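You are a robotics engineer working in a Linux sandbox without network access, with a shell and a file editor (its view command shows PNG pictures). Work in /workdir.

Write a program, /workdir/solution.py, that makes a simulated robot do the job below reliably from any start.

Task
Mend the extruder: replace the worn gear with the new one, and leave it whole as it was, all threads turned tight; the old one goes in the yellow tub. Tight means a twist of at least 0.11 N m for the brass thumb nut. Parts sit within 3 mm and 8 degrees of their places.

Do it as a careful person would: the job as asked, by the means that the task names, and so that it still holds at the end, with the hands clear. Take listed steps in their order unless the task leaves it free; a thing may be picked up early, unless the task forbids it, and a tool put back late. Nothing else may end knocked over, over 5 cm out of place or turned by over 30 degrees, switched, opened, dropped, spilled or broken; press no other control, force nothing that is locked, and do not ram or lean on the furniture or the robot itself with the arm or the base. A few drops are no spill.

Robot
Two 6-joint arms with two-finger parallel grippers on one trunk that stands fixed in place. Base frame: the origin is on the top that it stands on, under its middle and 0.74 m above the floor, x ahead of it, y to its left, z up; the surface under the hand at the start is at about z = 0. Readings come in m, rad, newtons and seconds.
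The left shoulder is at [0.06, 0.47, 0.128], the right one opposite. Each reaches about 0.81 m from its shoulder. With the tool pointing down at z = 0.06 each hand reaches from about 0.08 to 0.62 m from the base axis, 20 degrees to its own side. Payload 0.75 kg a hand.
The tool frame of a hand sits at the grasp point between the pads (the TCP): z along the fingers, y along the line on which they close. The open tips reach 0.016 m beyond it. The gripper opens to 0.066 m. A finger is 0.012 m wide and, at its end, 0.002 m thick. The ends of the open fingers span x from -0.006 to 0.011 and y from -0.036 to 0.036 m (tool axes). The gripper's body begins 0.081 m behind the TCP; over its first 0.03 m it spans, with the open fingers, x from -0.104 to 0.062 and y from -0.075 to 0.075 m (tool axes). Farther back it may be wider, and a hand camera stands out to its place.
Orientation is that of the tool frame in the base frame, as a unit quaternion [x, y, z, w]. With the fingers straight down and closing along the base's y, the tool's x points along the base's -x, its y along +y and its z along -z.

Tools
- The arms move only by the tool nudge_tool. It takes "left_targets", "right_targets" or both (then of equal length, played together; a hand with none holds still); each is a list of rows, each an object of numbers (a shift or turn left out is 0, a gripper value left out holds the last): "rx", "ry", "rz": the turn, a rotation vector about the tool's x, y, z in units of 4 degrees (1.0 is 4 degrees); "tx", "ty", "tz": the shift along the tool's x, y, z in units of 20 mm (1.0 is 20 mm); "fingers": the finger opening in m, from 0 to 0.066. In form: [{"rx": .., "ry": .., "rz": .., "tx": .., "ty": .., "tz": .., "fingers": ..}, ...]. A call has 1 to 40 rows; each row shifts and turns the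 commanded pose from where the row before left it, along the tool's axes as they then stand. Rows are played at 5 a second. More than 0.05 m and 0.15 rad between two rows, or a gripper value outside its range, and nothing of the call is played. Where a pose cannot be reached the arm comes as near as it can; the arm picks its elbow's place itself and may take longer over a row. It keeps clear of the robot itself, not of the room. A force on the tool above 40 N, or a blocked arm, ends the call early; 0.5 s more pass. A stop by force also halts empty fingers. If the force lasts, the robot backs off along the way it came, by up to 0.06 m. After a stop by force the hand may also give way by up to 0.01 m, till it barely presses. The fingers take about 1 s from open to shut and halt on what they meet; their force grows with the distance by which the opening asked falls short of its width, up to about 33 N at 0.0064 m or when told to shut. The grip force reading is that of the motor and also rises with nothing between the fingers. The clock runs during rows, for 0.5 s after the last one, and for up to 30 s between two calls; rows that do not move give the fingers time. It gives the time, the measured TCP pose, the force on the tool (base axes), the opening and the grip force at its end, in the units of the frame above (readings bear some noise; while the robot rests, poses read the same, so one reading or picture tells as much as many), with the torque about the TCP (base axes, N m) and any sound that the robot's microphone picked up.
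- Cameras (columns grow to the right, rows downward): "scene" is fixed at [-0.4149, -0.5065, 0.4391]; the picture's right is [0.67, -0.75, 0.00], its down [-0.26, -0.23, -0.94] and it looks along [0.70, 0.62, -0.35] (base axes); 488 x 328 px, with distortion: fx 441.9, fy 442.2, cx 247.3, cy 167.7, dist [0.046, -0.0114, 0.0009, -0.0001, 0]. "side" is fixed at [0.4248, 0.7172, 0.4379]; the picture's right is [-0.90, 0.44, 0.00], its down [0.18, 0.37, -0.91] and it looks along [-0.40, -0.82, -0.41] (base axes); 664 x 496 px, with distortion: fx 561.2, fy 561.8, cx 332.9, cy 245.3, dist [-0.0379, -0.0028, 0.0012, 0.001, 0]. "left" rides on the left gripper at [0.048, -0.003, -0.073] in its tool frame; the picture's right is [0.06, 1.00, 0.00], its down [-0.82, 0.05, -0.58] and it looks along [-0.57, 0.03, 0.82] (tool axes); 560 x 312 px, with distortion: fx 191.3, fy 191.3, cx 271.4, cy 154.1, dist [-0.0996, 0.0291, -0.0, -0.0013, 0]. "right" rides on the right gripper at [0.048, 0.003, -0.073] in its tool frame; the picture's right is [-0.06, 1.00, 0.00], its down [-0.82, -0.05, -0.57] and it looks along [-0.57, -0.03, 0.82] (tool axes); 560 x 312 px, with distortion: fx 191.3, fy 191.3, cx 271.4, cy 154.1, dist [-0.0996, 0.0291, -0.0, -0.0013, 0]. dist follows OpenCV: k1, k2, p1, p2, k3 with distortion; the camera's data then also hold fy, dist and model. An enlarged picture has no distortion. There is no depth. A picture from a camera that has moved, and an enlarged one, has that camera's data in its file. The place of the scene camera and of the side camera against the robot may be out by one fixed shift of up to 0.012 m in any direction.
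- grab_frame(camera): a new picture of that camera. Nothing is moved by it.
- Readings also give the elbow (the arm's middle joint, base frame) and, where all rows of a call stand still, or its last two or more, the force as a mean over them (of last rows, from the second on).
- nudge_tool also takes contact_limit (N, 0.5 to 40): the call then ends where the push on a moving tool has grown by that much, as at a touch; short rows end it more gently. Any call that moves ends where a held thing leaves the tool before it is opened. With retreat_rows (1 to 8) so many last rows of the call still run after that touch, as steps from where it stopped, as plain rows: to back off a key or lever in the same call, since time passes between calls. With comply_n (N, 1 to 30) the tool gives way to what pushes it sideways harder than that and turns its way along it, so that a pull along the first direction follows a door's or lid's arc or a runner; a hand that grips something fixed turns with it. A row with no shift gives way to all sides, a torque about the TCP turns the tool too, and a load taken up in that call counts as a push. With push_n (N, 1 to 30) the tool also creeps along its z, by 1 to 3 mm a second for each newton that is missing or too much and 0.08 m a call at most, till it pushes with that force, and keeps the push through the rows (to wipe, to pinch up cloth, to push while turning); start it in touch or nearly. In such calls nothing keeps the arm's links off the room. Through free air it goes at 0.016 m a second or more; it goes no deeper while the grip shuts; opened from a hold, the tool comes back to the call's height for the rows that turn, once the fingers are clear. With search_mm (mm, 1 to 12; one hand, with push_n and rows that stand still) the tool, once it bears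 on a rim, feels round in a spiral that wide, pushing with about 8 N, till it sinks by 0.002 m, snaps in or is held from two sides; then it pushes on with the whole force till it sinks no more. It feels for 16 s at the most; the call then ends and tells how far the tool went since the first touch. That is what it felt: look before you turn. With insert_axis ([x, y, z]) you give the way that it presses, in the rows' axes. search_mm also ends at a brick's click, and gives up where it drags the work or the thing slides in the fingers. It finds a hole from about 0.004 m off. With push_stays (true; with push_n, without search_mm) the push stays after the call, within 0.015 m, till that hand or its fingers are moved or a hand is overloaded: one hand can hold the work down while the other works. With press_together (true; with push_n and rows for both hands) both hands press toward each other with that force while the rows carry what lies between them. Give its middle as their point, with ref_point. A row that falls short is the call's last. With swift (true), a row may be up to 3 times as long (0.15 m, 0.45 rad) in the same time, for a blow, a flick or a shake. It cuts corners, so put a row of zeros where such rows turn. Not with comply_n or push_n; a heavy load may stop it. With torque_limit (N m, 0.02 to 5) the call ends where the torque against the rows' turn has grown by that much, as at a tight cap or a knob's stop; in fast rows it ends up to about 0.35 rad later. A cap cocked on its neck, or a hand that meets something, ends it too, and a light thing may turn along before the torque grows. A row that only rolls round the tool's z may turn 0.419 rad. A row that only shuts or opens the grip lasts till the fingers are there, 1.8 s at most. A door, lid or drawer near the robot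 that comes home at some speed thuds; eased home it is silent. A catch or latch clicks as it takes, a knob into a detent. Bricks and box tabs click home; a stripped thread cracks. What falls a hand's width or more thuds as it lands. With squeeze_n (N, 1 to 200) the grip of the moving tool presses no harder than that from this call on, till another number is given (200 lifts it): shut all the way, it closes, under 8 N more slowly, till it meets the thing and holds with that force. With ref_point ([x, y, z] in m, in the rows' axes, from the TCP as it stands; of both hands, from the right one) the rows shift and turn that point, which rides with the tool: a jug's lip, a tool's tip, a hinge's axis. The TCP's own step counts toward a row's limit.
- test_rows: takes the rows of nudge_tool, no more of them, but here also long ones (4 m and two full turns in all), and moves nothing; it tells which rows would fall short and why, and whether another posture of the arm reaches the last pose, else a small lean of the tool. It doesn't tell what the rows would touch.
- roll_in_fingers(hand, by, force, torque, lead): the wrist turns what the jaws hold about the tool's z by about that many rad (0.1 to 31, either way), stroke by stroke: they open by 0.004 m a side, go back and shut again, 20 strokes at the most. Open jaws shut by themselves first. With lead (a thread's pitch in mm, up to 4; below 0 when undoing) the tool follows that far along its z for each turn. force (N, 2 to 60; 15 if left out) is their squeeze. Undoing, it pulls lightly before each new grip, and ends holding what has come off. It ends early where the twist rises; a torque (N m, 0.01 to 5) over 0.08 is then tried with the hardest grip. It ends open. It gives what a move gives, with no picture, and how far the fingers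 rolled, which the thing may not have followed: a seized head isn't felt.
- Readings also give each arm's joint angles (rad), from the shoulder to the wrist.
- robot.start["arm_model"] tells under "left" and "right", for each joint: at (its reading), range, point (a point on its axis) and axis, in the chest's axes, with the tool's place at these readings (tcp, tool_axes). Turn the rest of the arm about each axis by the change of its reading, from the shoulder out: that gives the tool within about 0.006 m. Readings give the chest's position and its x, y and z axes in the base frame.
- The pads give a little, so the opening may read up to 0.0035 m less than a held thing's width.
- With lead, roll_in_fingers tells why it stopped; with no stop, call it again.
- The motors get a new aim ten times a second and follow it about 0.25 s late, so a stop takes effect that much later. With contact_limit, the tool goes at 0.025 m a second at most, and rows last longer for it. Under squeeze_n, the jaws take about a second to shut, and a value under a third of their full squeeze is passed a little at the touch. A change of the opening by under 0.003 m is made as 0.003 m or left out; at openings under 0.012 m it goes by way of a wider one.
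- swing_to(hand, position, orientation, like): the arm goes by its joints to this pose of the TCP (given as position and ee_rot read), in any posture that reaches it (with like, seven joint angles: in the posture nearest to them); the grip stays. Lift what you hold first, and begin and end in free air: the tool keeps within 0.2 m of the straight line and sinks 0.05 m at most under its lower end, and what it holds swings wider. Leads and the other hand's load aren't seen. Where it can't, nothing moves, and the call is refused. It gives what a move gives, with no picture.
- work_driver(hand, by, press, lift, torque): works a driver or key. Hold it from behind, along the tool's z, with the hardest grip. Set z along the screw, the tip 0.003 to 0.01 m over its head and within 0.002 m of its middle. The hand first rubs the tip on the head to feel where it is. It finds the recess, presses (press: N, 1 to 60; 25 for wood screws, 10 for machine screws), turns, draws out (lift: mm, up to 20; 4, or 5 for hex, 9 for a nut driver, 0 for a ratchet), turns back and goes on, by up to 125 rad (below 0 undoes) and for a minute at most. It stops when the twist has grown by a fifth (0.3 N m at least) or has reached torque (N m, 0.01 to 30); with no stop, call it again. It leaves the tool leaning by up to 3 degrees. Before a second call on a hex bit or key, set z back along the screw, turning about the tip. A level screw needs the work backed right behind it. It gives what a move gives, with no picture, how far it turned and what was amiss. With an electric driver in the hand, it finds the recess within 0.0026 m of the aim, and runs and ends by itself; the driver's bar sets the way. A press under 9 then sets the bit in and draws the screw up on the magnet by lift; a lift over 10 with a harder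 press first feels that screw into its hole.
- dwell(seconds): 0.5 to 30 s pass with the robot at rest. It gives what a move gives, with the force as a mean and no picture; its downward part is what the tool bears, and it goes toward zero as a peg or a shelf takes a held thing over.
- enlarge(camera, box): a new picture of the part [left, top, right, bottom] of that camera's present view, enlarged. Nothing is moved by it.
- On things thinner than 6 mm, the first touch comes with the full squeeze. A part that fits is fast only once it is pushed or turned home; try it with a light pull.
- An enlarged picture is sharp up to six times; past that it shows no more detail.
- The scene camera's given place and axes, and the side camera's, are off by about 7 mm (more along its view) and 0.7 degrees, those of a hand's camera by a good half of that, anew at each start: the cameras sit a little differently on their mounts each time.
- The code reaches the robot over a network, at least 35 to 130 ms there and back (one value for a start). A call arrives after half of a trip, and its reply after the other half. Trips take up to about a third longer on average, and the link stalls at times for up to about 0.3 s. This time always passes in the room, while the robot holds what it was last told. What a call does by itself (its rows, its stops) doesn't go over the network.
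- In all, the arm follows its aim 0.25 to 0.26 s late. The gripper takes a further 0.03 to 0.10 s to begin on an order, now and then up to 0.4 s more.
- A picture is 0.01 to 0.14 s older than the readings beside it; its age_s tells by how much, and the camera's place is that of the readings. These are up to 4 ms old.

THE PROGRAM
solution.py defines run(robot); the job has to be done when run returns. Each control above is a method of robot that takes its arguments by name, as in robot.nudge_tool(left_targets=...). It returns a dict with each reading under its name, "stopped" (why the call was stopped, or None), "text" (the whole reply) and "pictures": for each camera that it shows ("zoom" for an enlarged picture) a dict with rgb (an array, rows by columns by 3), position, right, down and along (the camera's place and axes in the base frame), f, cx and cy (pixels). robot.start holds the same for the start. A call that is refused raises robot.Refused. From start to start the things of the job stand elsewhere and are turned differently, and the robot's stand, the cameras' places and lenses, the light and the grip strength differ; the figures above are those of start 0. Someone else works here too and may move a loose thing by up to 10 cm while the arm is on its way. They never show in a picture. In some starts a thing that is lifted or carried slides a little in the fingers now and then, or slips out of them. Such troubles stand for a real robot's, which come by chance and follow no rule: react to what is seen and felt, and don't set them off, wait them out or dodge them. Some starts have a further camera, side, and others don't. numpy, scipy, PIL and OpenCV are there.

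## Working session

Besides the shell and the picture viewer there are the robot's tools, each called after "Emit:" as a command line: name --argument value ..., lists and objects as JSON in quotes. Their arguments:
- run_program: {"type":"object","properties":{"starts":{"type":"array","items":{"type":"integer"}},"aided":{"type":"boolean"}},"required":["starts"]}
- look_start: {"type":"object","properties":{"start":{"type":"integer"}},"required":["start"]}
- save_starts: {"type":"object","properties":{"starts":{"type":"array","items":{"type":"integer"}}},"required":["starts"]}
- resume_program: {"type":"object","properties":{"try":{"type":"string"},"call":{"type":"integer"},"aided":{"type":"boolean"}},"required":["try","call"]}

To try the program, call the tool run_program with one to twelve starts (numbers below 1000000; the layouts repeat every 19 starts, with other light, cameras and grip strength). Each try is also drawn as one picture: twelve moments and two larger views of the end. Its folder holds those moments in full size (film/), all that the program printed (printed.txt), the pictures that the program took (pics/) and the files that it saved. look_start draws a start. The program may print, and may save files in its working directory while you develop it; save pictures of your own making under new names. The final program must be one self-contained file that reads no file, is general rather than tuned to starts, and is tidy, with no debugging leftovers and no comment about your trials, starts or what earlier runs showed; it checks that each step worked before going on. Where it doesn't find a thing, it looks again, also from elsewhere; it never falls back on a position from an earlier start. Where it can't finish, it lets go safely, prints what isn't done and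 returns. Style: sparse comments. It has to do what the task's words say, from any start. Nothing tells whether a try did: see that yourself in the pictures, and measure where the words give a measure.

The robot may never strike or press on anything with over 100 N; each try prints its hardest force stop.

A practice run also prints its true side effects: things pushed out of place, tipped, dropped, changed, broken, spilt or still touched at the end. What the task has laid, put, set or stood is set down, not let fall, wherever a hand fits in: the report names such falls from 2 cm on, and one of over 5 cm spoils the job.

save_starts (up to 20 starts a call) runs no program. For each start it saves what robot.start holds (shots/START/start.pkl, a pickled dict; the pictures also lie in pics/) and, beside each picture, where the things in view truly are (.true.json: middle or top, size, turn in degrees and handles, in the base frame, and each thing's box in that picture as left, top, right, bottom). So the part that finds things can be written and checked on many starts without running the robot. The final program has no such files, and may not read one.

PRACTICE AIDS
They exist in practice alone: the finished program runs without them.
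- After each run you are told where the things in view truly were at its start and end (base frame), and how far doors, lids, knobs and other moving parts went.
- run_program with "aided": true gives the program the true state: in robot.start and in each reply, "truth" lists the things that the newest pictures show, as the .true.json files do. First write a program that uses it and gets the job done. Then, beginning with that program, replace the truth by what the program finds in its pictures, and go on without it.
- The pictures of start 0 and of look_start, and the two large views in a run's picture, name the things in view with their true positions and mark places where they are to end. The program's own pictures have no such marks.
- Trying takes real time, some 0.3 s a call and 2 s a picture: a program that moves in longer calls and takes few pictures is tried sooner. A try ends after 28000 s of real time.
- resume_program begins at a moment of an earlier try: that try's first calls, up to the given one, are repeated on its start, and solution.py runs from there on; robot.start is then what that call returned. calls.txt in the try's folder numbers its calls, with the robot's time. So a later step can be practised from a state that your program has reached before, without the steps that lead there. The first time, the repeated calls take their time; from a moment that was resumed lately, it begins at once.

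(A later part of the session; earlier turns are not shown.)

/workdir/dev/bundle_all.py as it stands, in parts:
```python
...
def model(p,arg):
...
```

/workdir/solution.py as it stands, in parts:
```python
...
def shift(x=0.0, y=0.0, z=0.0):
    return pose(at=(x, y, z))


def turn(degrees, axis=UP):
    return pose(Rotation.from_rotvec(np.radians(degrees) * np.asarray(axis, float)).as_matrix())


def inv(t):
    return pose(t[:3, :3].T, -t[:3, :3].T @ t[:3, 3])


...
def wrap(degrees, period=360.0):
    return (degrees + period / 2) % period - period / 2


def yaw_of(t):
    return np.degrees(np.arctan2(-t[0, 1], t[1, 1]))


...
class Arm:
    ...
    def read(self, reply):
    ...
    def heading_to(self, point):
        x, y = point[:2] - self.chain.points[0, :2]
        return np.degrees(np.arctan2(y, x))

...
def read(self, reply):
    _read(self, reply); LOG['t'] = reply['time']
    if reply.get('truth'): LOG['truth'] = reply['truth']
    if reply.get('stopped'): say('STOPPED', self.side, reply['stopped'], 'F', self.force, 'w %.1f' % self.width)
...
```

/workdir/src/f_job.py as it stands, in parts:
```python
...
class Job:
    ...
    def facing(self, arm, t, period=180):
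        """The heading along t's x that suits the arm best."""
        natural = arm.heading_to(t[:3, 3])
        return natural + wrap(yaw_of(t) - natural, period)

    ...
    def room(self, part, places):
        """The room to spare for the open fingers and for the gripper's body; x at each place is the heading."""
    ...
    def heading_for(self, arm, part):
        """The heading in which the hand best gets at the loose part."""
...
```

```bash
cd /workdir && cat src/f_job.py
```

```text
# ---------------------------------------------------------------- the job

TRAVEL = 150.0
LOOKOUTS = [(200, 220), (200, 390), (110, 250), (290, 250)]
STROKE, THREAD, PITCH, SEAT = 330.0, 2200.0, 0.7, 98.0
DITHER = [(0, 0), (0, 0), (1.2, 0), (-1.2, 0), (0, 1.2), (0, -1.2)]
TIGHT = ((1, 0.25), (3, 0.17), (8, 0.135))

# Doubts of a guessed pose: across, up (mm), tilt, yaw (degrees).
UNKNOWN, ROUGH, NEARBY, CLOSE = (24, 15, 4, 90), (18, 4, 1, 12), (8, 3, 0.6, 3), (5, 2, 0.4, 2)
HELD_PLATE, HELD_ROUND = (3, 2.5, 4, 1), (2.25, 2.5, 0.3, 0)


class Part:
    """A part, its home on the stand and how it is gripped; `place` is where it lies loose."""

    def __init__(self, model, home, grip, width, opening, forward=3.0, aside=0.0):
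        self.model, self.name, self.home = model, model.name, home
        self.grip, self.width, self.opening, self.forward, self.aside = grip, width, opening, forward, aside
        self.place, self.lost = None, False

    def tool_at(self, t, heading, above=0.0):
        """The tool's pose for gripping the part at t; the heading is in the room."""
        return t @ turn(heading - yaw_of(t)) @ shift(self.forward, 0, self.grip + above) @ FLIP


class Nut(Part):
    """A thumb nut; `out` is how far it is turned up from its seat, `idle` the twists of its free run."""

    def __init__(self, stud):
        super().__init__(NUT, shift(*stud, SEAT), 21.5, 18.6, 38, forward=0)
        self.out, self.idle = 0.0, []

    def set_out(self, degrees):
        self.out = degrees
        self.home[2, 3] = SEAT + np.clip(degrees, 0, THREAD) / 360 * PITCH


class Job:
    def __init__(self, robot):
        self.arms = [Arm(robot, side) for side in ("left", "right")]
        self.nuts = [Nut(stud) for stud in STUDS]
        self.plates = [Part(SINK, shift(z=70), 18, 41, 58), Part(FAN, shift(z=82), 18.5, 41.4, 58),
                       Part(GUARD, shift(z=92), 17.8, 41.4, 58)]
        self.worn, self.new = [Part(model, shift(z=52), 24, 11.2, 24, aside=33) for model in (WORN, NEW)]
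        self.mounted = [self.worn] + self.plates + self.nuts
        self.parts = self.mounted + [self.new]
        self.table = Table()
        self.stand = self.dish = self.tub = self.relay = None
        self.active = self.arms[0]

    # ---- moving

    def use(self, arm):
        """Only one hand at a time works over the table."""
        if self.active is not arm:
            self.park(self.active)
        self.active = arm

    def park(self, arm):
        self.travel(arm, downward((200, 390 * arm.sign, 280), -90 * arm.sign))

    def travel(self, arm, target):
        """Up, across above everything, and down."""
        here, way = arm.tool, []
        if apart(here, target) > 12 or abs(wrap(yaw_of(here @ FLIP) - yaw_of(target @ FLIP))) > 15:
            if here[2, 3] < TRAVEL - 4:
                arm.move(shift(z=TRAVEL - here[2, 3]) @ here, step=10)
            arm.unwind(target)
            if target[2, 3] < TRAVEL - 4:
                way = [shift(z=TRAVEL - target[2, 3]) @ target]
        for t in way + [target]:
            arm.move(t, step=25 if t[2, 3] > TRAVEL - 5 else 10)

    def over(self, t, heading, back, height):
        return shift(*t[:2, 3], height) @ turn(heading) @ shift(-back) @ FLIP

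    def facing(self, arm, t, period=180):
        """The heading along t's x that suits the arm best."""
        natural = arm.heading_to(t[:3, 3])
        return natural + wrap(yaw_of(t) - natural, period)

    # ---- looking

    def stand_model(self):
        return stand_model([(part.model, part.home) for part in self.mounted])

    def sight(self, arm, model, guess, doubt):
        view = arm.look(apply(guess, model.corners(doubt[0] + 3)))
        return match(view, model, guess, doubt, arm.load_boxes())

    def find(self, arm, model, guess, radius, doubt=ROUGH, allowed=lambda t: True, first=()):
        """Searches round the guess, from one viewpoint after another."""
        heading = arm.heading_to(guess[:3, 3])
        near = [self.over(guess, heading + aside, back, 250)
                for aside, back in ((0, 100), (0, 20), (0, 170), (45, 100), (-45, 100))]
        yaws = np.arange(0, model.period or 1, 10)
        for viewpoint in list(first) + near + self.lookouts(arm):
            if not arm.reaches(viewpoint):
                continue
            self.travel(arm, viewpoint)
            view = arm.look(apply(guess, model.corners(radius)))
            for score, t in search(view, upright(guess), model.outline, radius, model.step, yaws, 4):
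                if score > 0.28 and allowed(t):
                    seen = self.sight(arm, model, t, doubt)
                    if seen is not None:
                        return nearest_turn(seen, yaw_of(guess), model.period)
        raise Trouble(f"the {model.name} is nowhere to be seen")

    def lookouts(self, arm):
        return [downward((x, y * arm.sign, 280), -90 * arm.sign) for x, y in LOOKOUTS]

    def see_stand(self, arm, doubt=NEARBY):
        """Updates the stand's pose from where the hand is; tells whether it was seen."""
        guess = self.stand
        if arm.load:
            # A held part hides too much to tell the stand's height and tilt.
            guess = shift(*apply(guess, (0, 0, 50))[:2]) @ turn(yaw_of(guess))
            doubt = (doubt[0], 0.6, 0.15, doubt[3])
        seen = self.sight(arm, self.stand_model(), guess, doubt)
        if seen is not None:
            self.stand = seen if arm.load else arm.level(seen)
        return seen is not None

    def go_to_stand(self, arm, pose_for):
        """Travels to a pose that depends on the stand's, until the stand is seen where it was expected."""
        self.use(arm)
        for _ in range(4):
            before = self.stand
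            self.travel(arm, pose_for())
            if not self.see_stand(arm, ROUGH):
                self.stand = self.find(arm, self.stand_model(), self.stand, 130, (18, 4, 1, 90))
            elif apart(before, self.stand) < 8:
                return
        raise Trouble("the extruder doesn't stay in its place")

    def survey(self):
        for arm in self.arms:
            self.park(arm)
        for arm in self.arms:
            arm.calibrate()
            first = self.stand
            guess, radius = (shift(220, 0), 210) if first is None else (first, 110)
            seen = self.find(arm, self.stand_model(), guess, radius, UNKNOWN, first=self.lookouts(arm)[:1])
            self.stand = arm.level(seen)
            for aside in (40, -40, 0):
                heading = arm.heading_to(self.stand[:3, 3]) + aside
                viewpoint = self.over(self.stand, heading, 60, 200)
                viewpoint = viewpoint if arm.reaches(viewpoint) else self.over(self.stand, heading, 140, 200)
                if arm.reaches(viewpoint):
                    self.travel(arm, viewpoint)
                    self.see_stand(arm, (24, 8, 3, 8))
            if first is not None and apart(first, self.stand) < 30:
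                self.stand = arm.rebase(first[:2, 3] - self.stand[:2, 3]) @ self.stand
            self.table.low |= self.table.box(self.stand, (80, 65))
            for lookout in self.lookouts(arm)[:2]:
                self.travel(arm, lookout)
                self.table.add_view(arm.picture())
        self.dish, self.tub = self.find_tray(DISH), self.find_tray(TUB)
        self.new.place = self.dish @ shift(z=4)
        if not all(arm.works_at(self.stand) for arm in self.arms):
            self.relay = self.spot_for(self.new, self.arms)

    def find_tray(self, model):
        for arm in self.arms[::1 if model is DISH else -1]:
            self.use(arm)
            try:
                seen = self.find(arm, model, shift(220, 250 * arm.sign), 200, first=self.lookouts(arm)[1::-1],
                                 allowed=lambda t: apart(t, self.stand) > 80)
            except Trouble:
                continue
            self.table.low |= self.table.box(seen, 80)
            return upright(seen)
        raise Trouble(f"the {model.name} is nowhere to be seen")

    # ---- room for the hand

    def room(self, part, places):
        """The room to spare for the open fingers and for the gripper's body; x at each place is the heading."""
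        table = self.table
        tall = table.tall() | table.disc(self.stand, 36)
        blocked = tall | table.box(self.stand, (68, 53)) & (places[0][2, 3] < 7)
        for tray in (self.dish, self.tub):
            blocked |= table.box(tray, 62) & ~table.box(tray, 52)
        for other in self.parts:
            if other.place is not None and other is not part:
                blocked |= table.box(other.place, other.model.half + 2)
        span = np.array([max(part.model.half + 4, 16), part.opening / 2 + 12])
        return table.clearance(blocked, places, -span, span), table.clearance(tall, places, (-62, -75), (104, 75))

    def spot_for(self, part, arms):
        """A bare place for the part near the stand, which these hands reach."""
        table = self.table
        taken = ~table.bare & table.low | table.box(self.dish, 62) | table.box(self.tub, 62)
        if self.relay is not None and len(arms) == 1:
            taken |= table.disc(self.relay, 32)
        points = table.points[::3, ::3].reshape(-1, 3)
        points = points[table.gaps(taken | table.tall(), points) > part.model.half + 8]
        spots = [(shift(*p) @ turn(arms[0].heading_to(p) + aside), aside) for p in points
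                 if all(arm.works_at(shift(*p)) for arm in arms) for aside in range(-90, 91, 30)]
        if spots:
            fingers, body = self.room(part, [t for t, _ in spots])
            spare = np.minimum(fingers, body)
            cost = [apart(t, self.stand) + 0.3 * abs(aside) for t, aside in spots] - 12 * np.minimum(spare, 15)
            for fits in (spare > 0, (fingers > 0) & (body > -25)):
                if fits.any():
                    return spots[np.where(fits, cost, np.inf).argmin()][0]
        raise Trouble(f"no free place for the {part.name}")

    def heading_for(self, arm, part):
        """The heading in which the hand best gets at the loose part."""
        natural, period = arm.heading_to(part.place[:3, 3]), part.model.period or 15
        asides = wrap(yaw_of(part.place) - natural + np.arange(0, 360, period))
        asides = asides[np.abs(asides) < 125]
        fingers, body = self.room(part, [shift(*part.place[:3, 3]) @ turn(natural + aside) for aside in asides])
        merit = np.minimum(fingers, 12) + 0.3 * np.minimum(body, 12) - 0.04 * np.abs(asides)
        return natural + asides[merit.argmax()]

    # ---- handling

    def grip(self, arm, part, at):
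        """Shuts the fingers on the part, which lies at that pose."""
        arm.fingers(0)
        if abs(arm.width - part.width) > 2.5:
            arm.fingers(part.opening)
            return False
        held = inv(arm.tool) @ at
        held[1, 3] = 0
        arm.load, arm.held = part, held
        return True

    def release(self, arm):
        part, at = arm.load, arm.tool @ arm.held
        arm.load = None
        arm.fingers(part.opening)
        return at

    def check_load(self, arm):
        """Looks how the part sits in the fingers, where it may have slid."""
        model, guess = arm.load.model, arm.tool @ arm.held
        view = arm.look(apply(guess, model.corners(8)))
        seen = match(view, model, guess, HELD_PLATE if model.period else HELD_ROUND, heights=spread(7.5, 2.5))
        if seen is not None:
            arm.held = inv(arm.tool) @ seen

    def take_off(self, arm, part):
        """Takes a plate or the gear off the stand."""
        heading = lambda: self.facing(arm, self.stand) + part.aside
        tool = lambda above: part.tool_at(self.stand @ part.home, heading(), above)
        arm.fingers(part.opening)
        for _ in range(3):
            self.go_to_stand(arm, lambda: tool(TRAVEL - part.home[2, 3] - part.grip))
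            arm.move(tool(16), step=10)
            if not self.see_stand(arm):
                continue
            arm.settle(tool(13), 1.2)
            arm.descend(tool(0))
            if self.grip(arm, part, self.stand @ part.home):
                self.mounted.remove(part)
                arm.move(shift(z=(STUD_TOP if part.model.period else SHAFT_TOP) + 6 - part.home[2, 3]) @ arm.tool,
                         step=3, free=False)
                return
        raise Trouble(f"the {part.name} can't be gripped")

    def set_down(self, arm, spot):
        """Sets the held part down, its x along the spot's, which is the hand's heading."""
        part = arm.load
        self.travel(arm, part.tool_at(spot, yaw_of(spot), TRAVEL - part.grip - spot[2, 3]))
        self.check_load(arm)
        rest = spot @ turn(yaw_of(arm.tool @ arm.held) - yaw_of(spot)) @ inv(arm.held)
        arm.move(shift(z=10) @ rest, step=12)
        arm.move(shift(z=-3) @ rest, step=3, free=False)
        part.place = upright(self.release(arm))
        arm.move(shift(z=30) @ arm.tool, step=8)
        seen = self.sight(arm, part.model, part.place, NEARBY)
        if seen is not None:
            part.place = upright(seen)

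    def pick_up(self, arm, part):
        """Takes a part that lies loose, unless it turns out to lie where only the other hand can work."""
        self.use(arm)
        arm.fingers(part.opening)
        model = part.model

        def tool(above):
            return part.tool_at(part.place, heading + wrap(yaw_of(part.place) - heading, model.period or 1), above)

        for _ in range(5):
            if self.hand_for(part.place, arm) is not arm:
                return
            heading = self.heading_for(arm, part)
            for above, doubt in ((70, ROUGH), (model.height + 6, NEARBY)):
                self.travel(arm, tool(above))
                seen = self.sight(arm, model, part.place, doubt)
                if seen is None:
                    self.find_loose(arm, part, part.place)
                    break
                part.place = upright(seen)
            else:
                arm.settle(tool(model.height + 2), 1.2)
                arm.descend(tool(0))
                if self.grip(arm, part, part.place):
                    part.place = None
                    arm.move(shift(z=30) @ arm.tool, step=8)
                    return self.check_load(arm)
        raise Trouble(f"the {part.name} can't be picked up")

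    def find_loose(self, arm, part, guess):
        others = [other.place for other in self.parts if other is not part and other.place is not None]
        tall = self.table.tall()
        allowed = lambda t: self.table.gaps(tall, t[:3, 3]) > -10 and all(apart(t, other) > 14 for other in others)
        part.place = upright(self.find(arm, part.model, shift(z=-guess[2, 3]) @ guess, 120, allowed=allowed))

    def put_on(self, arm, part):
        """Lowers the held part over the studs or the shaft and lets it go."""
        tip = SHAFT_TOP if part.model is NEW else STUD_TOP
        rest = part.home[2, 3]

        def tool(height):
            t = self.stand @ shift(*part.home[:2, 3] + offset, height)
            heading = self.facing(arm, self.stand) + part.aside
            own = yaw_of(downward((0, 0, 0), heading) @ arm.held) - yaw_of(t)
            return t @ turn(180 * round(own / 180) if part.model.period else own) @ inv(arm.held)

        def sinks(height, below):
            arm.move(tool(height), step=3, free=False)
            if part.model.period:
                self.check_load(arm)
            at = (inv(self.stand) @ arm.tool @ arm.held)[:3, 3]
            return at[2] < below and np.linalg.norm(at[:2] - part.home[:2, 3]) < 3

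        for attempt, offset in enumerate(2 * DITHER):
            self.go_to_stand(arm, lambda: tool(TRAVEL - part.grip))
            arm.move(tool(tip + 8), step=10)
            self.check_load(arm)
            if not self.see_stand(arm, CLOSE) or not arm.settle(tool(tip + 3), 0.7, 1.5):
                continue
            if part.model is NUT:
                seated = sinks(tip - 5.5, tip - 2.8 + 0.12 * attempt)
            else:
                seated = any(sinks(tip - depth, tip - 3.5) for depth in (5.5, 8)) and sinks(rest - 2, rest + 2.5)
            if seated:
                return self.leave_at_home(arm, part)
        raise Trouble(f"the {part.name} doesn't go on")

    def leave_at_home(self, arm, part):
        part.place = self.release(arm)
        arm.move(shift(z=20) @ arm.tool, step=8)
        if not self.is_home(arm, part):
            part.lost = True
            raise Trouble(f"the {part.name} isn't in its place")

    def is_home(self, arm, part):
        """Whether the part is seen in its place on the stand, where it is then counted."""
        others = [other for other in self.mounted if other is not part]
        self.mounted = others + [part]
        self.see_stand(arm)
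        home = self.stand @ part.home
        seen = self.sight(arm, part.model, home, NEARBY)
        if seen is None or apart(seen, home) > 3 or abs(seen[2, 3] - home[2, 3]) > 5:
            self.mounted = others
            return False
        part.place = None
        return True

    # ---- nuts

    def wind(self, arm, nut, start):
        """Rolls the open hand to the start of a stroke and grips the nut."""
        arm.load = None
        arm.send(arm.rest_rows() + [{"fingers": nut.opening / 1000}] + arm.roll_rows(start - arm.roll))
        for _ in range(4):
            if not self.see_stand(arm):
                self.above_nut(arm, nut)
                arm.send(arm.rest_rows() + arm.roll_rows(start - arm.roll))
                continue
            target = nut.tool_at(self.stand @ nut.home, yaw_of(arm.tool @ FLIP), (SEAT - nut.home[2, 3]) / 4)
            if arm.tool[2, 3] > target[2, 3] + 15:
                arm.move(shift(z=10) @ target, step=8)
                continue
            arm.settle(target @ shift(0.5), 0.85)
            if self.grip(arm, nut, self.stand @ nut.home):
                return
        raise Trouble("the thumb nut can't be gripped")

    def above_nut(self, arm, nut):
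        self.go_to_stand(arm, lambda: nut.tool_at(self.stand @ nut.home, self.facing(arm, self.stand), 28))

    def unscrew(self, arm, nut):
        """Turns the nut until it can be lifted off."""
        arm.fingers(nut.opening)
        self.above_nut(arm, nut)
        for _ in range(11):
            self.wind(arm, nut, STROKE / 2)
            arm.send(arm.roll_rows(-STROKE))
            nut.set_out(nut.out + STROKE)
            if nut.out > THREAD:
                before = arm.tool[2, 3]
                arm.move(shift(z=3) @ arm.tool, step=2, free=False)
                if arm.tool[2, 3] > before + 1.5:
                    self.mounted.remove(nut)
                    nut.set_out(THREAD)
                    arm.move(shift(z=12) @ arm.tool, step=4)
                    return
        raise Trouble("a thumb nut doesn't come off")

    def screw_on(self, arm, nut):
        """Turns the nut down until the twist stays well above that of its free run."""
        self.above_nut(arm, nut)
        for _ in range(12):
            self.wind(arm, nut, -STROKE / 2)
            arm.move(shift(z=-2) @ arm.tool, step=2, free=False)
            end, twists = nut.out - STROKE, [0.0]
            while nut.out > end:
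                step = min(5 if twists[-1] > 0.05 else max(nut.out - 300, 12), nut.out - end)
                arm.send(arm.roll_rows(step))
                nut.set_out(nut.out - step)
                twists.append(-arm.twist - np.median(nut.idle) if len(nut.idle) >= 4 else 0.0)
                if twists[-1] < 0.05:
                    nut.idle.append(-arm.twist)
                if any(len(twists) > n and min(np.mean(twists[-n:]), twists[-1] + 0.03) > level for n, level in TIGHT):
                    nut.set_out(0.0)
                    return self.leave_at_home(arm, nut)
        raise Trouble("a thumb nut doesn't turn tight")

    # ---- the steps

    def nearest(self, t):
        return min(self.arms, key=lambda arm: arm.distance_to(t[:3, 3]))

    def hand_for(self, t, preferred):
        return preferred if preferred.works_at(t) else self.nearest(t)

    def recover(self, arm, part):
        """Finds a part that has slipped out of the fingers."""
        arm.fingers(part.opening)
        self.travel(arm, shift(z=max(TRAVEL - arm.tool[2, 3], 0)) @ arm.tool)
        if apart(part.place, self.stand) < 40:
            for aside, back in ((part.aside, 0), (part.aside, 25), (-40, 0)):
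                self.travel(arm, self.over(part.place, self.facing(arm, self.stand) + aside, back, TRAVEL))
                if self.is_home(arm, part):
                    return
        self.find_loose(arm, part, part.place)

    def let_go(self, arm):
        if arm.load in self.mounted:
            self.release(arm)
        elif arm.load:
            self.set_down(arm, self.spot_for(arm.load, [arm]))

    def persist(self, step, part):
        """Does the step, and begins it anew after a slip or a failure."""
        for tries_left in range(5, -1, -1):
            try:
                self.let_go(self.active)
                if part.lost:
                    self.recover(self.active, part)
                    part.lost = False
                return step(part)
            except Trouble:
                if not tries_left:
                    raise

    def fetch(self, part, arm):
        """Gets the part into that hand, if need be by way of the other and the table."""
        for _ in range(5):
            first = self.hand_for(self.stand if part in self.mounted else part.place, arm)
            if part not in self.mounted:
                self.pick_up(first, part)
            elif part.model is NUT:
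                self.unscrew(first, part)
            else:
                self.take_off(first, part)
            if arm.load:
                return
            if first.load:
                self.set_down(first, self.spot_for(part, [first, arm]))
        raise Trouble(f"the {part.name} is out of reach")

    def lay_aside(self, part):
        arm = self.nearest(self.stand)
        self.fetch(part, arm)
        self.let_go(arm)

    def see_tub(self, arm):
        self.travel(arm, self.over(self.tub, arm.heading_to(self.tub[:3, 3]), 90, TRAVEL))
        seen = self.sight(arm, TUB, self.tub, ROUGH)
        self.tub = upright(self.find(arm, TUB, self.tub, 120) if seen is None else seen)

    def discard(self, part):
        arm = self.nearest(self.tub)
        for _ in range(4):
            if part.place is not None and np.abs((inv(self.tub) @ part.place)[:2, 3]).max() < 55:
                return
            self.fetch(part, arm)
            self.see_tub(arm)
            self.set_down(arm, shift(*self.tub[:2, 3], 4) @ turn(arm.heading_to(self.tub[:3, 3])))
            self.see_tub(arm)
        raise Trouble(f"the {part.name} doesn't stay in the tub")

    def mount(self, part):
        arm = self.nearest(self.stand)
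        if part not in self.mounted:
            if not arm.works_at(part.place) and self.nearest(part.place).works_at(self.stand):
                arm = self.nearest(part.place)
            self.fetch(part, arm)
            self.put_on(arm, part)
        if part.model is NUT:
            self.screw_on(arm, part)

    def steps(self):
        """What is to be done, in words and as a call."""
        plan = [("take off the {}", self.lay_aside, part) for part in self.nuts + self.plates[::-1]]
        plan += [("put the {} in the tub", self.discard, self.worn)]
        plan += [("fit the {}", self.mount, part) for part in [self.new] + self.plates + self.nuts[::-1]]
        return [("look round", self.survey)] + [(words.format(part.name), partial(self.persist, step, part))
                                                for words, step, part in plan]

    def withdraw(self):
        """Sets down what is still held and takes the hands away."""
        self.let_go(self.active)
        for arm in self.arms:
            self.park(arm)


def run(robot):
    job = Job(robot)
    steps = job.steps()
    try:
        while steps:
            steps[0][1]()
            del steps[0]
    except (Trouble, robot.Refused) as trouble:
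        print(f"Stopped: {trouble}. Not done: {'; '.join(words for words, _ in steps)}.")
    try:
        job.withdraw()
    except (Trouble, robot.Refused) as trouble:
        print(f"The hand isn't clear: {trouble}.")
```

```bash
cd /workdir && cat dev/tb.py; cat dev/drop1.py; cat dev/w1.py; cat dev/rec.py; cat dev/mk.sh; cat dev/show.py; cat dev/util.py; cat dev/tm.py | head -60
```

```text
exec(open('/workdir/dev/util.py').read())
from multiprocessing import Pool
import time
cv2.setNumThreads(1)
SINK_BACK = Model("heat sink", 21, 12, 90, 3, joined(rectangle((0, 0, 0.3), (20.8, 20.8), EITHER, (14, 14), 4), *[ring((*h, 0.5), 2.4, DARK, 12) for h in HOLES]), least=70)
FAN_BACK = Model("fan", 21, 10, 90, 4, block((0, 0, 0.9), (20.91, 20.91), 10.3, DARK, (16, 16), 4), least=45)
FACES={'guard':(GUARD,None),'fan':(FAN,FAN_BACK),'heat sink':(SINK,SINK_BACK)}
LEANS=[np.eye(4)]+[turn(tilt,(np.cos(a),np.sin(a),0)) for tilt,n in ((22,6),(45,8)) for a in np.arange(n)*2*np.pi/n]
def examine(view,name,centre,leans=LEANS):
    out=[]
    for model,over in zip(FACES[name],(np.eye(4),FLIP)):
        if model is None: continue
        for lean in leans:
            g=shift(*centre)@lean@over@shift(z=-model.height/2)
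            sh,t=fit_near(view,model,g,(8,8,10,90)); out.append((sh,t,model))
    return sorted(out,key=lambda x:-x[0])
def one(f):
    d=pickle.load(open(f,'rb')); run=os.path.dirname(f); name=d['part']
    if d['rel'] is None: return
    S=upright(d['stand']); S[2,3]=0; S=nearest_turn(S,d['s']['yaw'],180); c=apply(S,d['rel']); lines=[]; front,back=FACES[name]
    for n in range(d['first'],d['last']+1):
        v=rload('%s/p%03d.pkl'%(run,n))['v']
        if not v.inside(v.project(apply(inv(v.pose),c)),30): continue
        t0=time.time()
        if c[2]<60:
            M=back or front; g=shift(*S[:2,3],10)@(FLIP if back else np.eye(4))@shift(z=-M.height/2)
            C=search(v,g,M.outline,130,4,np.arange(0,90,10),6); C=[(s,apply(t,(0,0,M.height/2))) for s,t in C]
            k=int(np.argmin([np.linalg.norm(p[:2]-c[:2]) for s,p in C])); cand=C[k]; txt='rank %d s %.2f off %.0f'%(k,cand[0],np.linalg.norm(cand[1][:2]-c[:2])); p=cand[1]
            other=[q for j,(s,q) in enumerate(C) if j!=k][0]
        else: p=apply(S,(0,0,{'guard':92,'fan':82,'heat sink':70}[name]+14)); txt='stack'; other=apply(S,(0,0,10))
        R=examine(v,name,p); sh,t,m=R[0]; mid=apply(t,(0,0,m.height/2))
        alt=[r for r in R if r[1][:3,2]@t[:3,2]<0.97][:1]
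        fs,ft,fm=examine(v,name,other)[0]
        lines.append('   p%d %s | sh %.2f tilt %.0f d %s alt %s | false %.2f at %s t%.0f %.0fs'%(n,txt,sh,tilt_of(t),(mid-c).round(),'%.2f t%.0f'%(alt[0][0],tilt_of(alt[0][1])) if alt else '',fs,apply(inv(S)@ft,(0,0,5)).round(),tilt_of(ft),time.time()-t0))
        if len(lines)>=2: break
    return '%s %s %s tilt %s\n'%(run[-7:],name,d['rel'].round(),d['t']['tilt'])+'\n'.join(lines)
if __name__=='__main__':
    for r in Pool(2).imap(one,sorted(glob.glob('/workdir/runs/025_*/d_*.pkl'),key=lambda f:f[-7:])): print(r,flush=True)

def tr(name):
    return [t for t in LOG['truth'] if 'centre' in t and name in t['name']]
def run(robot):
    robot, state = restore(robot); LOG['robot'] = robot
    job = Job(robot); LOG['job'] = job; out = []
    rng = np.random.default_rng(int(abs(robot.start['left_position'][0]) * 1e6 + abs(robot.start['right_force'][0]) * 100))
    try:
        for _, call in job.steps()[:3]: call()
        mark(3, robot, job)
        arm = job.nearest(job.stand)
        for part in job.plates[::-1]:
            job.take_off(arm, part)
            r, a = (rng.uniform(0, 4), rng.uniform(0, 6.3)) if rng.random() < 0.12 else (rng.uniform(8, 75), rng.uniform(0, 6.3))
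            here = arm.tool
            job.travel(arm, shift(r * np.cos(a), r * np.sin(a), TRAVEL - here[2, 3]) @ here @ turn(rng.uniform(-1, 1) * r / 3))
            at = arm.tool @ arm.held; arm.load = None; arm.fingers(46); arm.fingers(OPEN); first = LOG['n'] + 1
            for aside, back in ((0, 0), (0, -70), (70, 40), (-70, 40), (0, 70)):
                v = job.over(job.stand, arm.heading_to(job.stand[:3, 3]) + aside, back, 190)
                if arm.reaches(v):
                    job.travel(arm, v); arm.look(apply(job.stand, grid_of((-95, 95), (-95, 95), (0,))))
            t = (tr(part.name.split()[-1] if part.model is not FAN else 'cooling') or [None])[0]; s = tr('motor')[0]
            rel = None if t is None else apply(inv(shift(*1000 * np.array(s['centre'][:2])) @ turn(s['yaw'])), 1000 * np.array(t['centre']))
            out.append('%s r%.0f p%d: %s tilt %s' % (part.name, r, first, None if t is None else rel.round(), t and t.get('tilt')))
            pickle.dump(dict(at=at, stand=job.stand, first=first, last=LOG['n'], part=part.name, t=t, s=s, rel=rel), open('d_%s.pkl' % part.name[:3], 'wb'))
            if rel is not None and rel[2] > 65: break
    except Exception:
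        print(traceback.format_exc()[-900:])
    print(' ' * 2500); print('\n'.join(out))

import traceback
LOG = dict(n=0, depth=0, robot=None, t=0.0, arm=None)
NOTES = []
def say(*a):
    l = '%4.0f c%-3d ' % (LOG['t'], LOG['robot'].n[0]) + ' ' * LOG['depth'] + ' '.join(str(x) for x in a); print(l)
    if a[0] in ('DROP', 'END', '  TRUE', '  found', 'TROUBLE', 'MOVED'): NOTES.append(l)
def ps(t):
    return 'None' if t is None else '(%.1f %.1f %.1f y%.1f t%.1f)' % (*t[:3, 3], yaw_of(t), tilt_of(t))
def brief(x):
    if isinstance(x, Arm): return x.side[0].upper()
    if isinstance(x, (Part, Model)): return x.name
    if isinstance(x, np.ndarray) and x.shape == (4, 4): return ps(x)
    if isinstance(x, float): return '%.1f' % x
    if isinstance(x, list): return '[' + ','.join(brief(y) for y in x) + ']'
    return '' if callable(x) else str(x)
def traced(cls, name, post=None):
    f = getattr(cls, name)
    def g(self, *a, **k):
        say(name, *[brief(x) for x in a]); LOG['depth'] += 1
        try:
            r = f(self, *a, **k)
            if post: say('->', post(self, r, *a))
            return r
        finally: LOG['depth'] -= 1
    setattr(cls, name, g)
_read = Arm.read
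def read(self, reply):
    _read(self, reply); LOG['t'] = reply['time']
    if reply.get('truth'): LOG['truth'] = reply['truth']
    if reply.get('stopped'): say('STOPPED', self.side, reply['stopped'], 'F', self.force, 'w %.1f' % self.width)
Arm.read = read
_pic = Arm.picture
def picture(self, box=None):
    v = _pic(self, box); LOG['n'] += 1; v.n = LOG['n']; LOG['arm'] = self
    keep('p%03d' % v.n, self, v, truth=LOG.get('truth'), load=self.load and self.load.name, held=self.held); return v
Arm.picture = picture
_Fit = Fit.__init__
def fit_init(self, *a, **k):
    _Fit(self, *a, **k); LOG['fit'] = self
Fit.__init__ = fit_init
_near = fit_near
def fit_near(*a, **k):
    LOG['fit'] = None; r = _near(*a, **k); LOG['fits'].append((r, LOG['fit'])); return r
_match = match
def match(view, model, guess, doubt, hiding=(), **k):
    LOG['fits'] = []
    r = _match(view, model, guess, doubt, hiding, **k)
    (_, got), f = ([x for x in LOG['fits'] if x[0][1] is r] or [max(LOG['fits'], key=lambda x: x[0][0])])[0]
    pickle.dump(dict(guess=guess, doubt=doubt, hiding=hiding, got=got, name=model.name, edges=model.edges.astype(np.float32), outline=len(model.outline), boxes=model.boxes, ok=r is not None), open('m%03d_%s.pkl' % (view.n, model.name[:4].strip()), 'wb'))
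    say('p%03d' % view.n, model.name, 'ok' if r is not None else 'FAIL', '' if f is None else 'sh %.2f n %d %s d %s' % (f.share, f.count, ps(got), to_vec(inv(guess) @ got) * (1, 1, 1, 57.3, 57.3, 57.3)))
    return r
_settle = Arm.settle
def settle(self, *a, **k):
    n = LOG['robot'].n[0]; m = _settle(self, *a, **k); say('settle', LOG['robot'].n[0] - n, m, to_vec(inv(a[0]) @ self.tool) * (1, 1, 1, 57.3, 57.3, 57.3)); return m
_desc = Arm.descend
def descend(self, t):
    n = LOG['robot'].n[0]; _desc(self, t); say('descend', LOG['robot'].n[0] - n, to_vec(inv(t) @ self.tool)[:3])
Arm.descend = descend
_mv = Arm.move
def move(self, *a, **k):
    r = _mv(self, *a, **k)
    if self.load and k.get('free') is False and LOG.get('job'): say('  at', ps(inv(LOG['job'].stand) @ self.tool @ self.held), 'F', self.force)
    return r
Arm.move = move
Arm.settle = settle
for n in 'recover survey find_tray find take_off set_down pick_up put_on unscrew screw_on hand_over see_tub'.split():
    if hasattr(Job, n): traced(Job, n)
traced(Job, 'is_home', lambda s, r, *a: r)
traced(Job, 'spot_for', lambda s, r, *a: ps(r))
traced(Job, 'grip', lambda s, r, arm, part, *a: '%s w %.1f F %s held %s' % (r, arm.width, arm.force, ps(arm.held @ np.eye(4)) if r else ''))
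traced(Job, 'release', lambda s, r, arm, *a: '%s in stand %s F %s' % (ps(r), ps(inv(s.stand) @ r), arm.force))
_rr = Arm.send
def send(self, rows, **o):
    r = _rr(self, rows, **o)
    if self.load is not None and self.load.model is NUT and 'rz' in rows[-1] and len(rows[-1]) == 1: say('roll %.0f twist %.3f w %.1f' % (self.roll, self.twist, self.width))
    return r
Arm.send = send
_rec = Job.recover
def recover(self, arm, part):
    say('DROP', part.name, 'from', ps(part.place), 'stand', ps(self.stand))
    try: _rec(self, arm, part)
    finally:
        for t in LOG.get('truth', []):
            if 'centre' in t and (part.name.split()[-1] in t['name'] or 'motor' in t['name']): say('  TRUE', t['name'], t['centre'], t['yaw'], 'tilt', t.get('tilt'))
        say('  found', ps(part.place), part in self.mounted)
Job.recover = recover
_T = Trouble.__init__
def trouble_init(self, *a):
    _T(self, *a)
    if not any(f.name == 'reaches' for f in traceback.extract_stack()): say('TROUBLE', *a)
Trouble.__init__ = trouble_init
traced(Job, 'heading_for', lambda s, r, arm, part: '%.0f aside %.0f' % (r, r - arm.heading_to(part.place[:3, 3])))
_fl = Job.find_loose
def find_loose(self, arm, part, guess):
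    _fl(self, arm, part, guess); say('MOVED', part.name, ps(guess), '->', ps(part.place))
Job.find_loose = find_loose
def upgrade(job):
    job.table.points = Table().points
    job.parts = [job.worn] + job.plates + job.nuts + [job.new]
    for p in job.parts:
        p.model = [m for m in (NUT, SINK, FAN, GUARD, WORN, NEW) if m.name == p.name][0]; p.lost = getattr(p, 'lost', False)
def run(robot):
    robot, state = restore(robot); LOG['robot'] = robot
    job = Job(robot) if state is None else state
    LOG['job'] = job
    if state is not None:
        LOG["n"] = 500; upgrade(job)
    try:
        job.done = getattr(job, 'done', 0)
        while job.done < len(job.steps()):
            mark(job.done, robot, job)
            job.steps()[job.done][1](); job.done += 1
        job.withdraw()
        say('END')
    except Exception:
        print(traceback.format_exc()[-900:]); NOTES.append(traceback.format_exc().splitlines()[-1])
    print(' ' * 2200)
    print('\n'.join(NOTES)[-900:])


import pickle, time
np.set_printoptions(precision=2, suppress=True, linewidth=200)
def keep(name, arm, view, **extra):
    cv2.imwrite(name + '.jpg', view.rgb[..., ::-1], [1, 97, cv2.IMWRITE_JPEG_SAMPLING_FACTOR, cv2.IMWRITE_JPEG_SAMPLING_FACTOR_444])
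    v = View.__new__(View); v.__dict__.update(view.__dict__); d = dict(v.__dict__); d.pop('smooth'); d.pop('rgb'); d.pop('mask', 0)
    pickle.dump(dict(view=d, q=arm.q, tool=arm.tool, eye=arm.eye, width=arm.width, side=arm.side, bias=arm.bias, **extra), open(name + '.pkl', 'wb'))
def truth(reply, name, k=0):
    t = [t for t in reply['truth'] if t['name'] == name and 'centre' in t][k]
    return shift(*(1000 * np.array(t['centre']))) @ turn(t['yaw'])
import base64, zlib, io
class Count:
    def __init__(s, robot, n=0): s.__dict__['r'] = robot; s.__dict__['n'] = [n]
    def __getattr__(s, k):
        v = getattr(s.r, k)
        if k in ('start', 'Refused'): return v
        def f(**kw):
            s.n[0] += 1; return v(**kw)
        return f
class Pk(pickle.Pickler):
    def persistent_id(s, o):
        if isinstance(o, Count): return ('robot',)
        if isinstance(o, type) and globals().get(o.__name__) is o and o.__module__ == __name__: return ('class', o.__name__)
        if isinstance(o, np.ndarray) and o.ndim == 3 and o.size > 1e5: return ('blank', o.shape, o.dtype.str)
    def reducer_override(s, o):
        if not isinstance(o, type) and type(o).__module__ == __name__ and not callable(o): return (object.__new__, (type(o),), o.__dict__)
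        return NotImplemented
def mark(name, robot, state):
    with open(f'mark_{name}_{robot.n[0]}.bin', 'wb') as f: Pk(f, 4).dump((robot.n[0], state))
def restore(robot):
    c = Count(robot)
    if 'STATE' not in globals(): return c, None
    u = type('U', (pickle.Unpickler,), {'persistent_load': lambda s, p: c if p[0] == 'robot' else globals()[p[1]] if p[0] == 'class' else np.zeros(p[1], p[2])})
    c.n[0], state = u(io.BytesIO(zlib.decompress(base64.b64decode(STATE)))).load()
    return c, state
#!/bin/bash
# mk.sh [-m markfile] files...
cd /workdir; M=""; if [ "$1" = -m ]; then M=$2; shift 2; fi
cat src/*.py dev/rec.py "$@" > solution.py
if [ -n "$M" ]; then python3 -c "
import base64,zlib;print('STATE =',base64.b64encode(zlib.compress(open('$M','rb').read())))" >> solution.py; fi
python3 -c "exec(open('solution.py').read())"
# show.py out cols scale dir:n ...   draws the fit of the match on picture n
exec(open('/workdir/dev/util.py').read())
out,cols,s=sys.argv[1],int(sys.argv[2]),float(sys.argv[3]); ims=[]
for a in sys.argv[4:]:
    d,ns=a.split(':'); d=glob.glob('/workdir/runs/'+d.replace('_','_start'))[0]
    for n in ns.split(','):
        raw=n.endswith('r'); n=int(n.rstrip('r')); r=rload('%s/p%03d.pkl'%(d,n)); v=r['v']; ms=glob.glob('%s/m%03d_*.pkl'%(d,n)); im=bgr(v,s)
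        txt='%s p%d'%(d[-8:],n)
        if ms and not raw:
            m=pickle.load(open(ms[-1],'rb')); t=m['guess'] if m['got'] is None else m['got']
            boxes=m['boxes']+[(inv(t)@b,lo,hi) for b,lo,hi in m['hiding']]
            im=draw(v,inv(v.pose)@t,m['edges'].astype(float),s,boxes,v.mask,im); txt+=' '+m['name']+(' ok' if m['ok'] else ' FAIL')
        cv2.putText(im,txt,(4,14),0,0.5,(0,255,255)); 
        ims.append(im if not ims else cv2.resize(im,ims[0].shape[1::-1]))
cv2.imwrite(out,grid(ims,cols))
import pickle,glob,os,sys
for _f in sorted(glob.glob('/workdir/src/*.py')):
    if os.path.basename(_f)[0] in os.environ.get('PARTS','abcdefghijklmnopqrstuvw'): exec(compile(open(_f).read(),_f,'exec'))
np.set_printoptions(precision=2,suppress=True,linewidth=200)
def load(f):
    p=pickle.load(open(f,'rb')); v=View(p); v.extra=p.get('extra'); return v
def grid(ims,cols):
    ims=list(ims)
    while len(ims)%cols: ims.append(ims[0]*0)
    return np.vstack([np.hstack(ims[i:i+cols]) for i in range(0,len(ims),cols)])
def bgr(v,s=1,g=0.75):
    im=cv2.resize(v.rgb[...,::-1],None,fx=s,fy=s,interpolation=cv2.INTER_CUBIC); return (255*(im/255.)**g).astype(np.uint8)
def dots(im,us,s,col,r=18):
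    for u in us: cv2.circle(im,tuple(((u+.5)*s*16-8).astype(int)),r,col,-1,cv2.LINE_AA,4)
    return im
def draw(v,t,E,s=1.5,boxes=(),mask=None,im=None,txt=None):
    im=bgr(v,s) if im is None else im
    E=E[visible(v,t,E,boxes,mask)]
    if len(E):
        n,tg,w=find_edges(v,t,E,3); u=v.project(apply(t,E[:,:3])); g=(w>0)&(np.abs(((tg-u)*n).sum(1))<1.5)
        dots(im,u[g],s,(255,255,0)); dots(im,u[~g],s,(0,0,255))
    if txt: cv2.putText(im,txt,(4,14),0,0.5,(0,255,255))
    return im
def ortho(v,T,z,half,res=0.1,c=(0,0),st=None):
    n=int(round(2*half/res)); x=-half+np.arange(n)*res; X,Y=np.meshgrid(x+c[0],-x+c[1]); m=v.project(apply(T,np.stack([X,Y,X*0+z],-1))).astype(np.float32)
    im=cv2.remap(v.rgb[...,::-1],m[...,0],m[...,1],cv2.INTER_CUBIC); im=(255*(im/255.)**0.65).astype(np.uint8)
    st=st or (5 if half>12 else 2)
    for g in range(-100,101,st):
        for ax in (0,1):
            i=int(round((g-c[0]+half)/res)) if ax==0 else int(round((half-g+c[1])/res))
            if 0<=i<len(x):
                sl=(slice(None,None,4),i) if ax==0 else (i,slice(None,None,4)); im[sl]=(255,255,0)
                cv2.putText(im,str(g),(i+1,10) if ax==0 else (0,i-2),0,0.35,(0,255,255))
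    return im
def bundle(groups,Ts,model,par,free,boxes=(),rngs=(8,6,4,3,3),prior=None,T0=None,quiet=False,pprior=0.3):
    """groups[i]: list of (view,arg,mask) sharing pose Ts[i]; model(par,arg)->edges"""
    par=dict(par); nv=len(groups); nf=len(free); T0=list(Ts) if T0 is None else T0; Ts=list(Ts)
    for rng in rngs:
        M=[]
        for i,g in enumerate(groups):
            for v,arg,mask in g:
                E=model(par,arg); ok=visible(v,Ts[i],E,boxes(arg) if callable(boxes) else boxes,mask)
                if ok.any(): M.append((i,v,arg,ok,*find_edges(v,Ts[i],E[ok],rng)))
        for it in range(4):
            H=np.eye(6*nv+nf)*1e-6; b=np.zeros(6*nv+nf); sc=max(rng/1.5*0.75**it,0.6); st=[]; cache={}
            for i,v,arg,ok,n,tg,w in M:
                key=repr(arg)
                if key not in cache: cache[key]=[model(par,arg)]+[model({**par,k:par[k]+1e-3},arg) for k in free]
                Es=cache[key]; u,Jm=pixel_jacobian(v,Ts[i],Es[0][ok,:3],n); r=((tg-u)*n).sum(1)
                Jm=np.c_[tuple([Jm]+[((v.project(apply(Ts[i],e[ok,:3]))-u)*n).sum(1)/1e-3 for e in Es[1:]])]
                ww=w/(1+(r/sc)**2)**2; ix=np.r_[6*i+np.arange(6),6*nv+np.arange(nf)].astype(int)
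                H[np.ix_(ix,ix)]+=Jm.T@(Jm*ww[:,None]); b[ix]+=Jm.T@(ww*r)
                good=(w>0)&(np.abs(r)<1.5); st.append((good.mean(),np.sqrt(np.mean(r[good]**2)) if good.any() else 9))
            if prior is not None:
                K=1/np.r_[prior[:3],np.radians(prior[3:])]**2
                for i in range(nv):
                    ix=6*i+np.arange(6); H[ix,ix]+=K; b[ix]-=K*to_vec(inv(T0[i])@Ts[i])
            ix=6*nv+np.arange(nf); H[ix,ix]+=pprior
            d=np.linalg.solve(H,b); Ts=[T@from_vec(d[6*i:6*i+6]) for i,T in enumerate(Ts)]
            for j,k in enumerate(free): par[k]+=d[6*nv+j]
    if not quiet:
        sd=np.sqrt(np.diag(np.linalg.inv(H))[6*nv:])*0.4
        print(', '.join('%s=%.2f(%.2f)'%(k,par[k],s) for k,s in zip(free,sd))); st=np.array(st); print('share mean %.2f min %.2f rms %.2f'%(st[:,0].mean(),st[:,0].min(),st[:,1].mean()))
    return Ts,par
def rload(f):
    d=pickle.load(open(f,'rb')); v=View.__new__(View); v.__dict__.update(d['view'])
    if 'rgb' not in d['view']: v.rgb=cv2.imread(f[:-4]+'.jpg')[...,::-1].copy()
    v.smooth=cv2.GaussianBlur(v.rgb.astype(np.float32),(0,0),0.7); d['v']=v
    d['mask']=v.mask=hull_mask(v,[apply(inv(d['eye']),p) for p in finger_outline(d['width'])]); return d
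exec(open('/workdir/dev/util.py').read())
exec(open('/workdir/dev/rec.py').read())
def getjob(run,step):
    f=glob.glob('/workdir/runs/%s/mark_%d_*.bin'%(run,step))[0]
    u=type('U',(pickle.Unpickler,),{'persistent_load':lambda s,p: None if p[0]=='robot' else globals()[p[1]] if p[0]=='class' else np.zeros(p[1],p[2])})
    job=u(open(f,'rb')).load()[1]
    for p in job.nuts+job.plates+[job.worn,job.new]: p.model=[m for m in (NUT,SINK,FAN,GUARD,WORN,NEW) if m.name==p.name][0]
    job.table.points=Table().points; job.parts=[job.worn]+job.plates+job.nuts+[job.new]; return job
def drawmap(job,extra=()):
    T=job.table; im=np.zeros(T.SHAPE+(3,),np.uint8); im[T.bare]=(170,170,170); im[T.low&~T.bare]=(160,80,0); im[T.tall()]=(0,0,120)
    s=3; im=cv2.resize(im,None,fx=s,fy=s,interpolation=0); px=lambda p:tuple(((np.array(p[:2])-T.CORNER)/T.CELL*s+s/2).astype(int)[::-1].tolist())
    def sq(t,h,c): cv2.polylines(im,[np.array([px(p) for p in apply(t,[(h[0],h[1],0),(h[0],-h[1],0),(-h[0],-h[1],0),(-h[0],h[1],0)])])],True,c,1)
    sq(job.stand,(65,50),(255,255,0)); sq(job.tub,(60,60),(0,255,255)); sq(job.dish,(60,60),(255,255,255))
    for a in job.arms:
        for r in (170,548): cv2.circle(im,px(a.chain.points[0]),int(r/T.CELL*s),(0,160,0),1)
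    for p in job.nuts+job.plates+[job.worn,job.new]:
        if p.place is not None: sq(p.place,(p.model.half,)*2,(255,0,255))
    if job.relay is not None: cv2.circle(im,px(job.relay[:3,3]),int(32/5*s),(0,128,255),1)
    for t in extra: sq(t,(21,21),(0,255,0))
    return im[::-1,::-1].copy()
if __name__=='__main__':
    cv2.imwrite('/workdir/pics/m.png',grid([drawmap(getjob(*(a.split(':')[0],int(a.split(':')[1])))) for a in sys.argv[1:]],2))
```

```bash
cd /workdir && python3 - <<'E'
import re
p='src/f_job.py'; s=open(p).read()
s=s.replace("""            return t @ turn(180 * round(own / 180) if part.model.period else own) @ inv(arm.held)
""","""            return t @ turn(own - wrap(own, part.model.period) if part.model.period else own) @ inv(arm.held)
""")
old=s[s.index("    def heading_for("):s.index("    # ---- handling")]
new='''    def heading_for(self, arm, part):
        """The heading in which the hand best gets at the loose part, if possible that of its place on the stand."""
        natural, period = arm.heading_to(part.place[:3, 3]), part.model.period or 15
        usual = yaw_of(part.place) + self.facing(arm, self.stand) - yaw_of(self.stand)
        asides = wrap(usual - natural + np.arange(0, 360, period))
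        fingers, body = self.room(part, [shift(*part.place[:3, 3]) @ turn(natural + aside) for aside in asides])
        merit = np.minimum(fingers, 12) + 0.3 * np.minimum(body, 12) - 0.04 * np.abs(asides)
        merit[0] += 20 * (part.model.period and fingers[0] > -3)
        return natural + asides[np.where(np.abs(asides) < 125, merit, -np.inf).argmax()]

'''
s=s.replace(old,new); open(p,'w').write(s)
E
cat src/*.py > solution.py && python3 -c "exec(open('solution.py').read())" && rm -rf /tmp/src_026 && cp -r src /tmp/src_026
```

```text
(no output)
```

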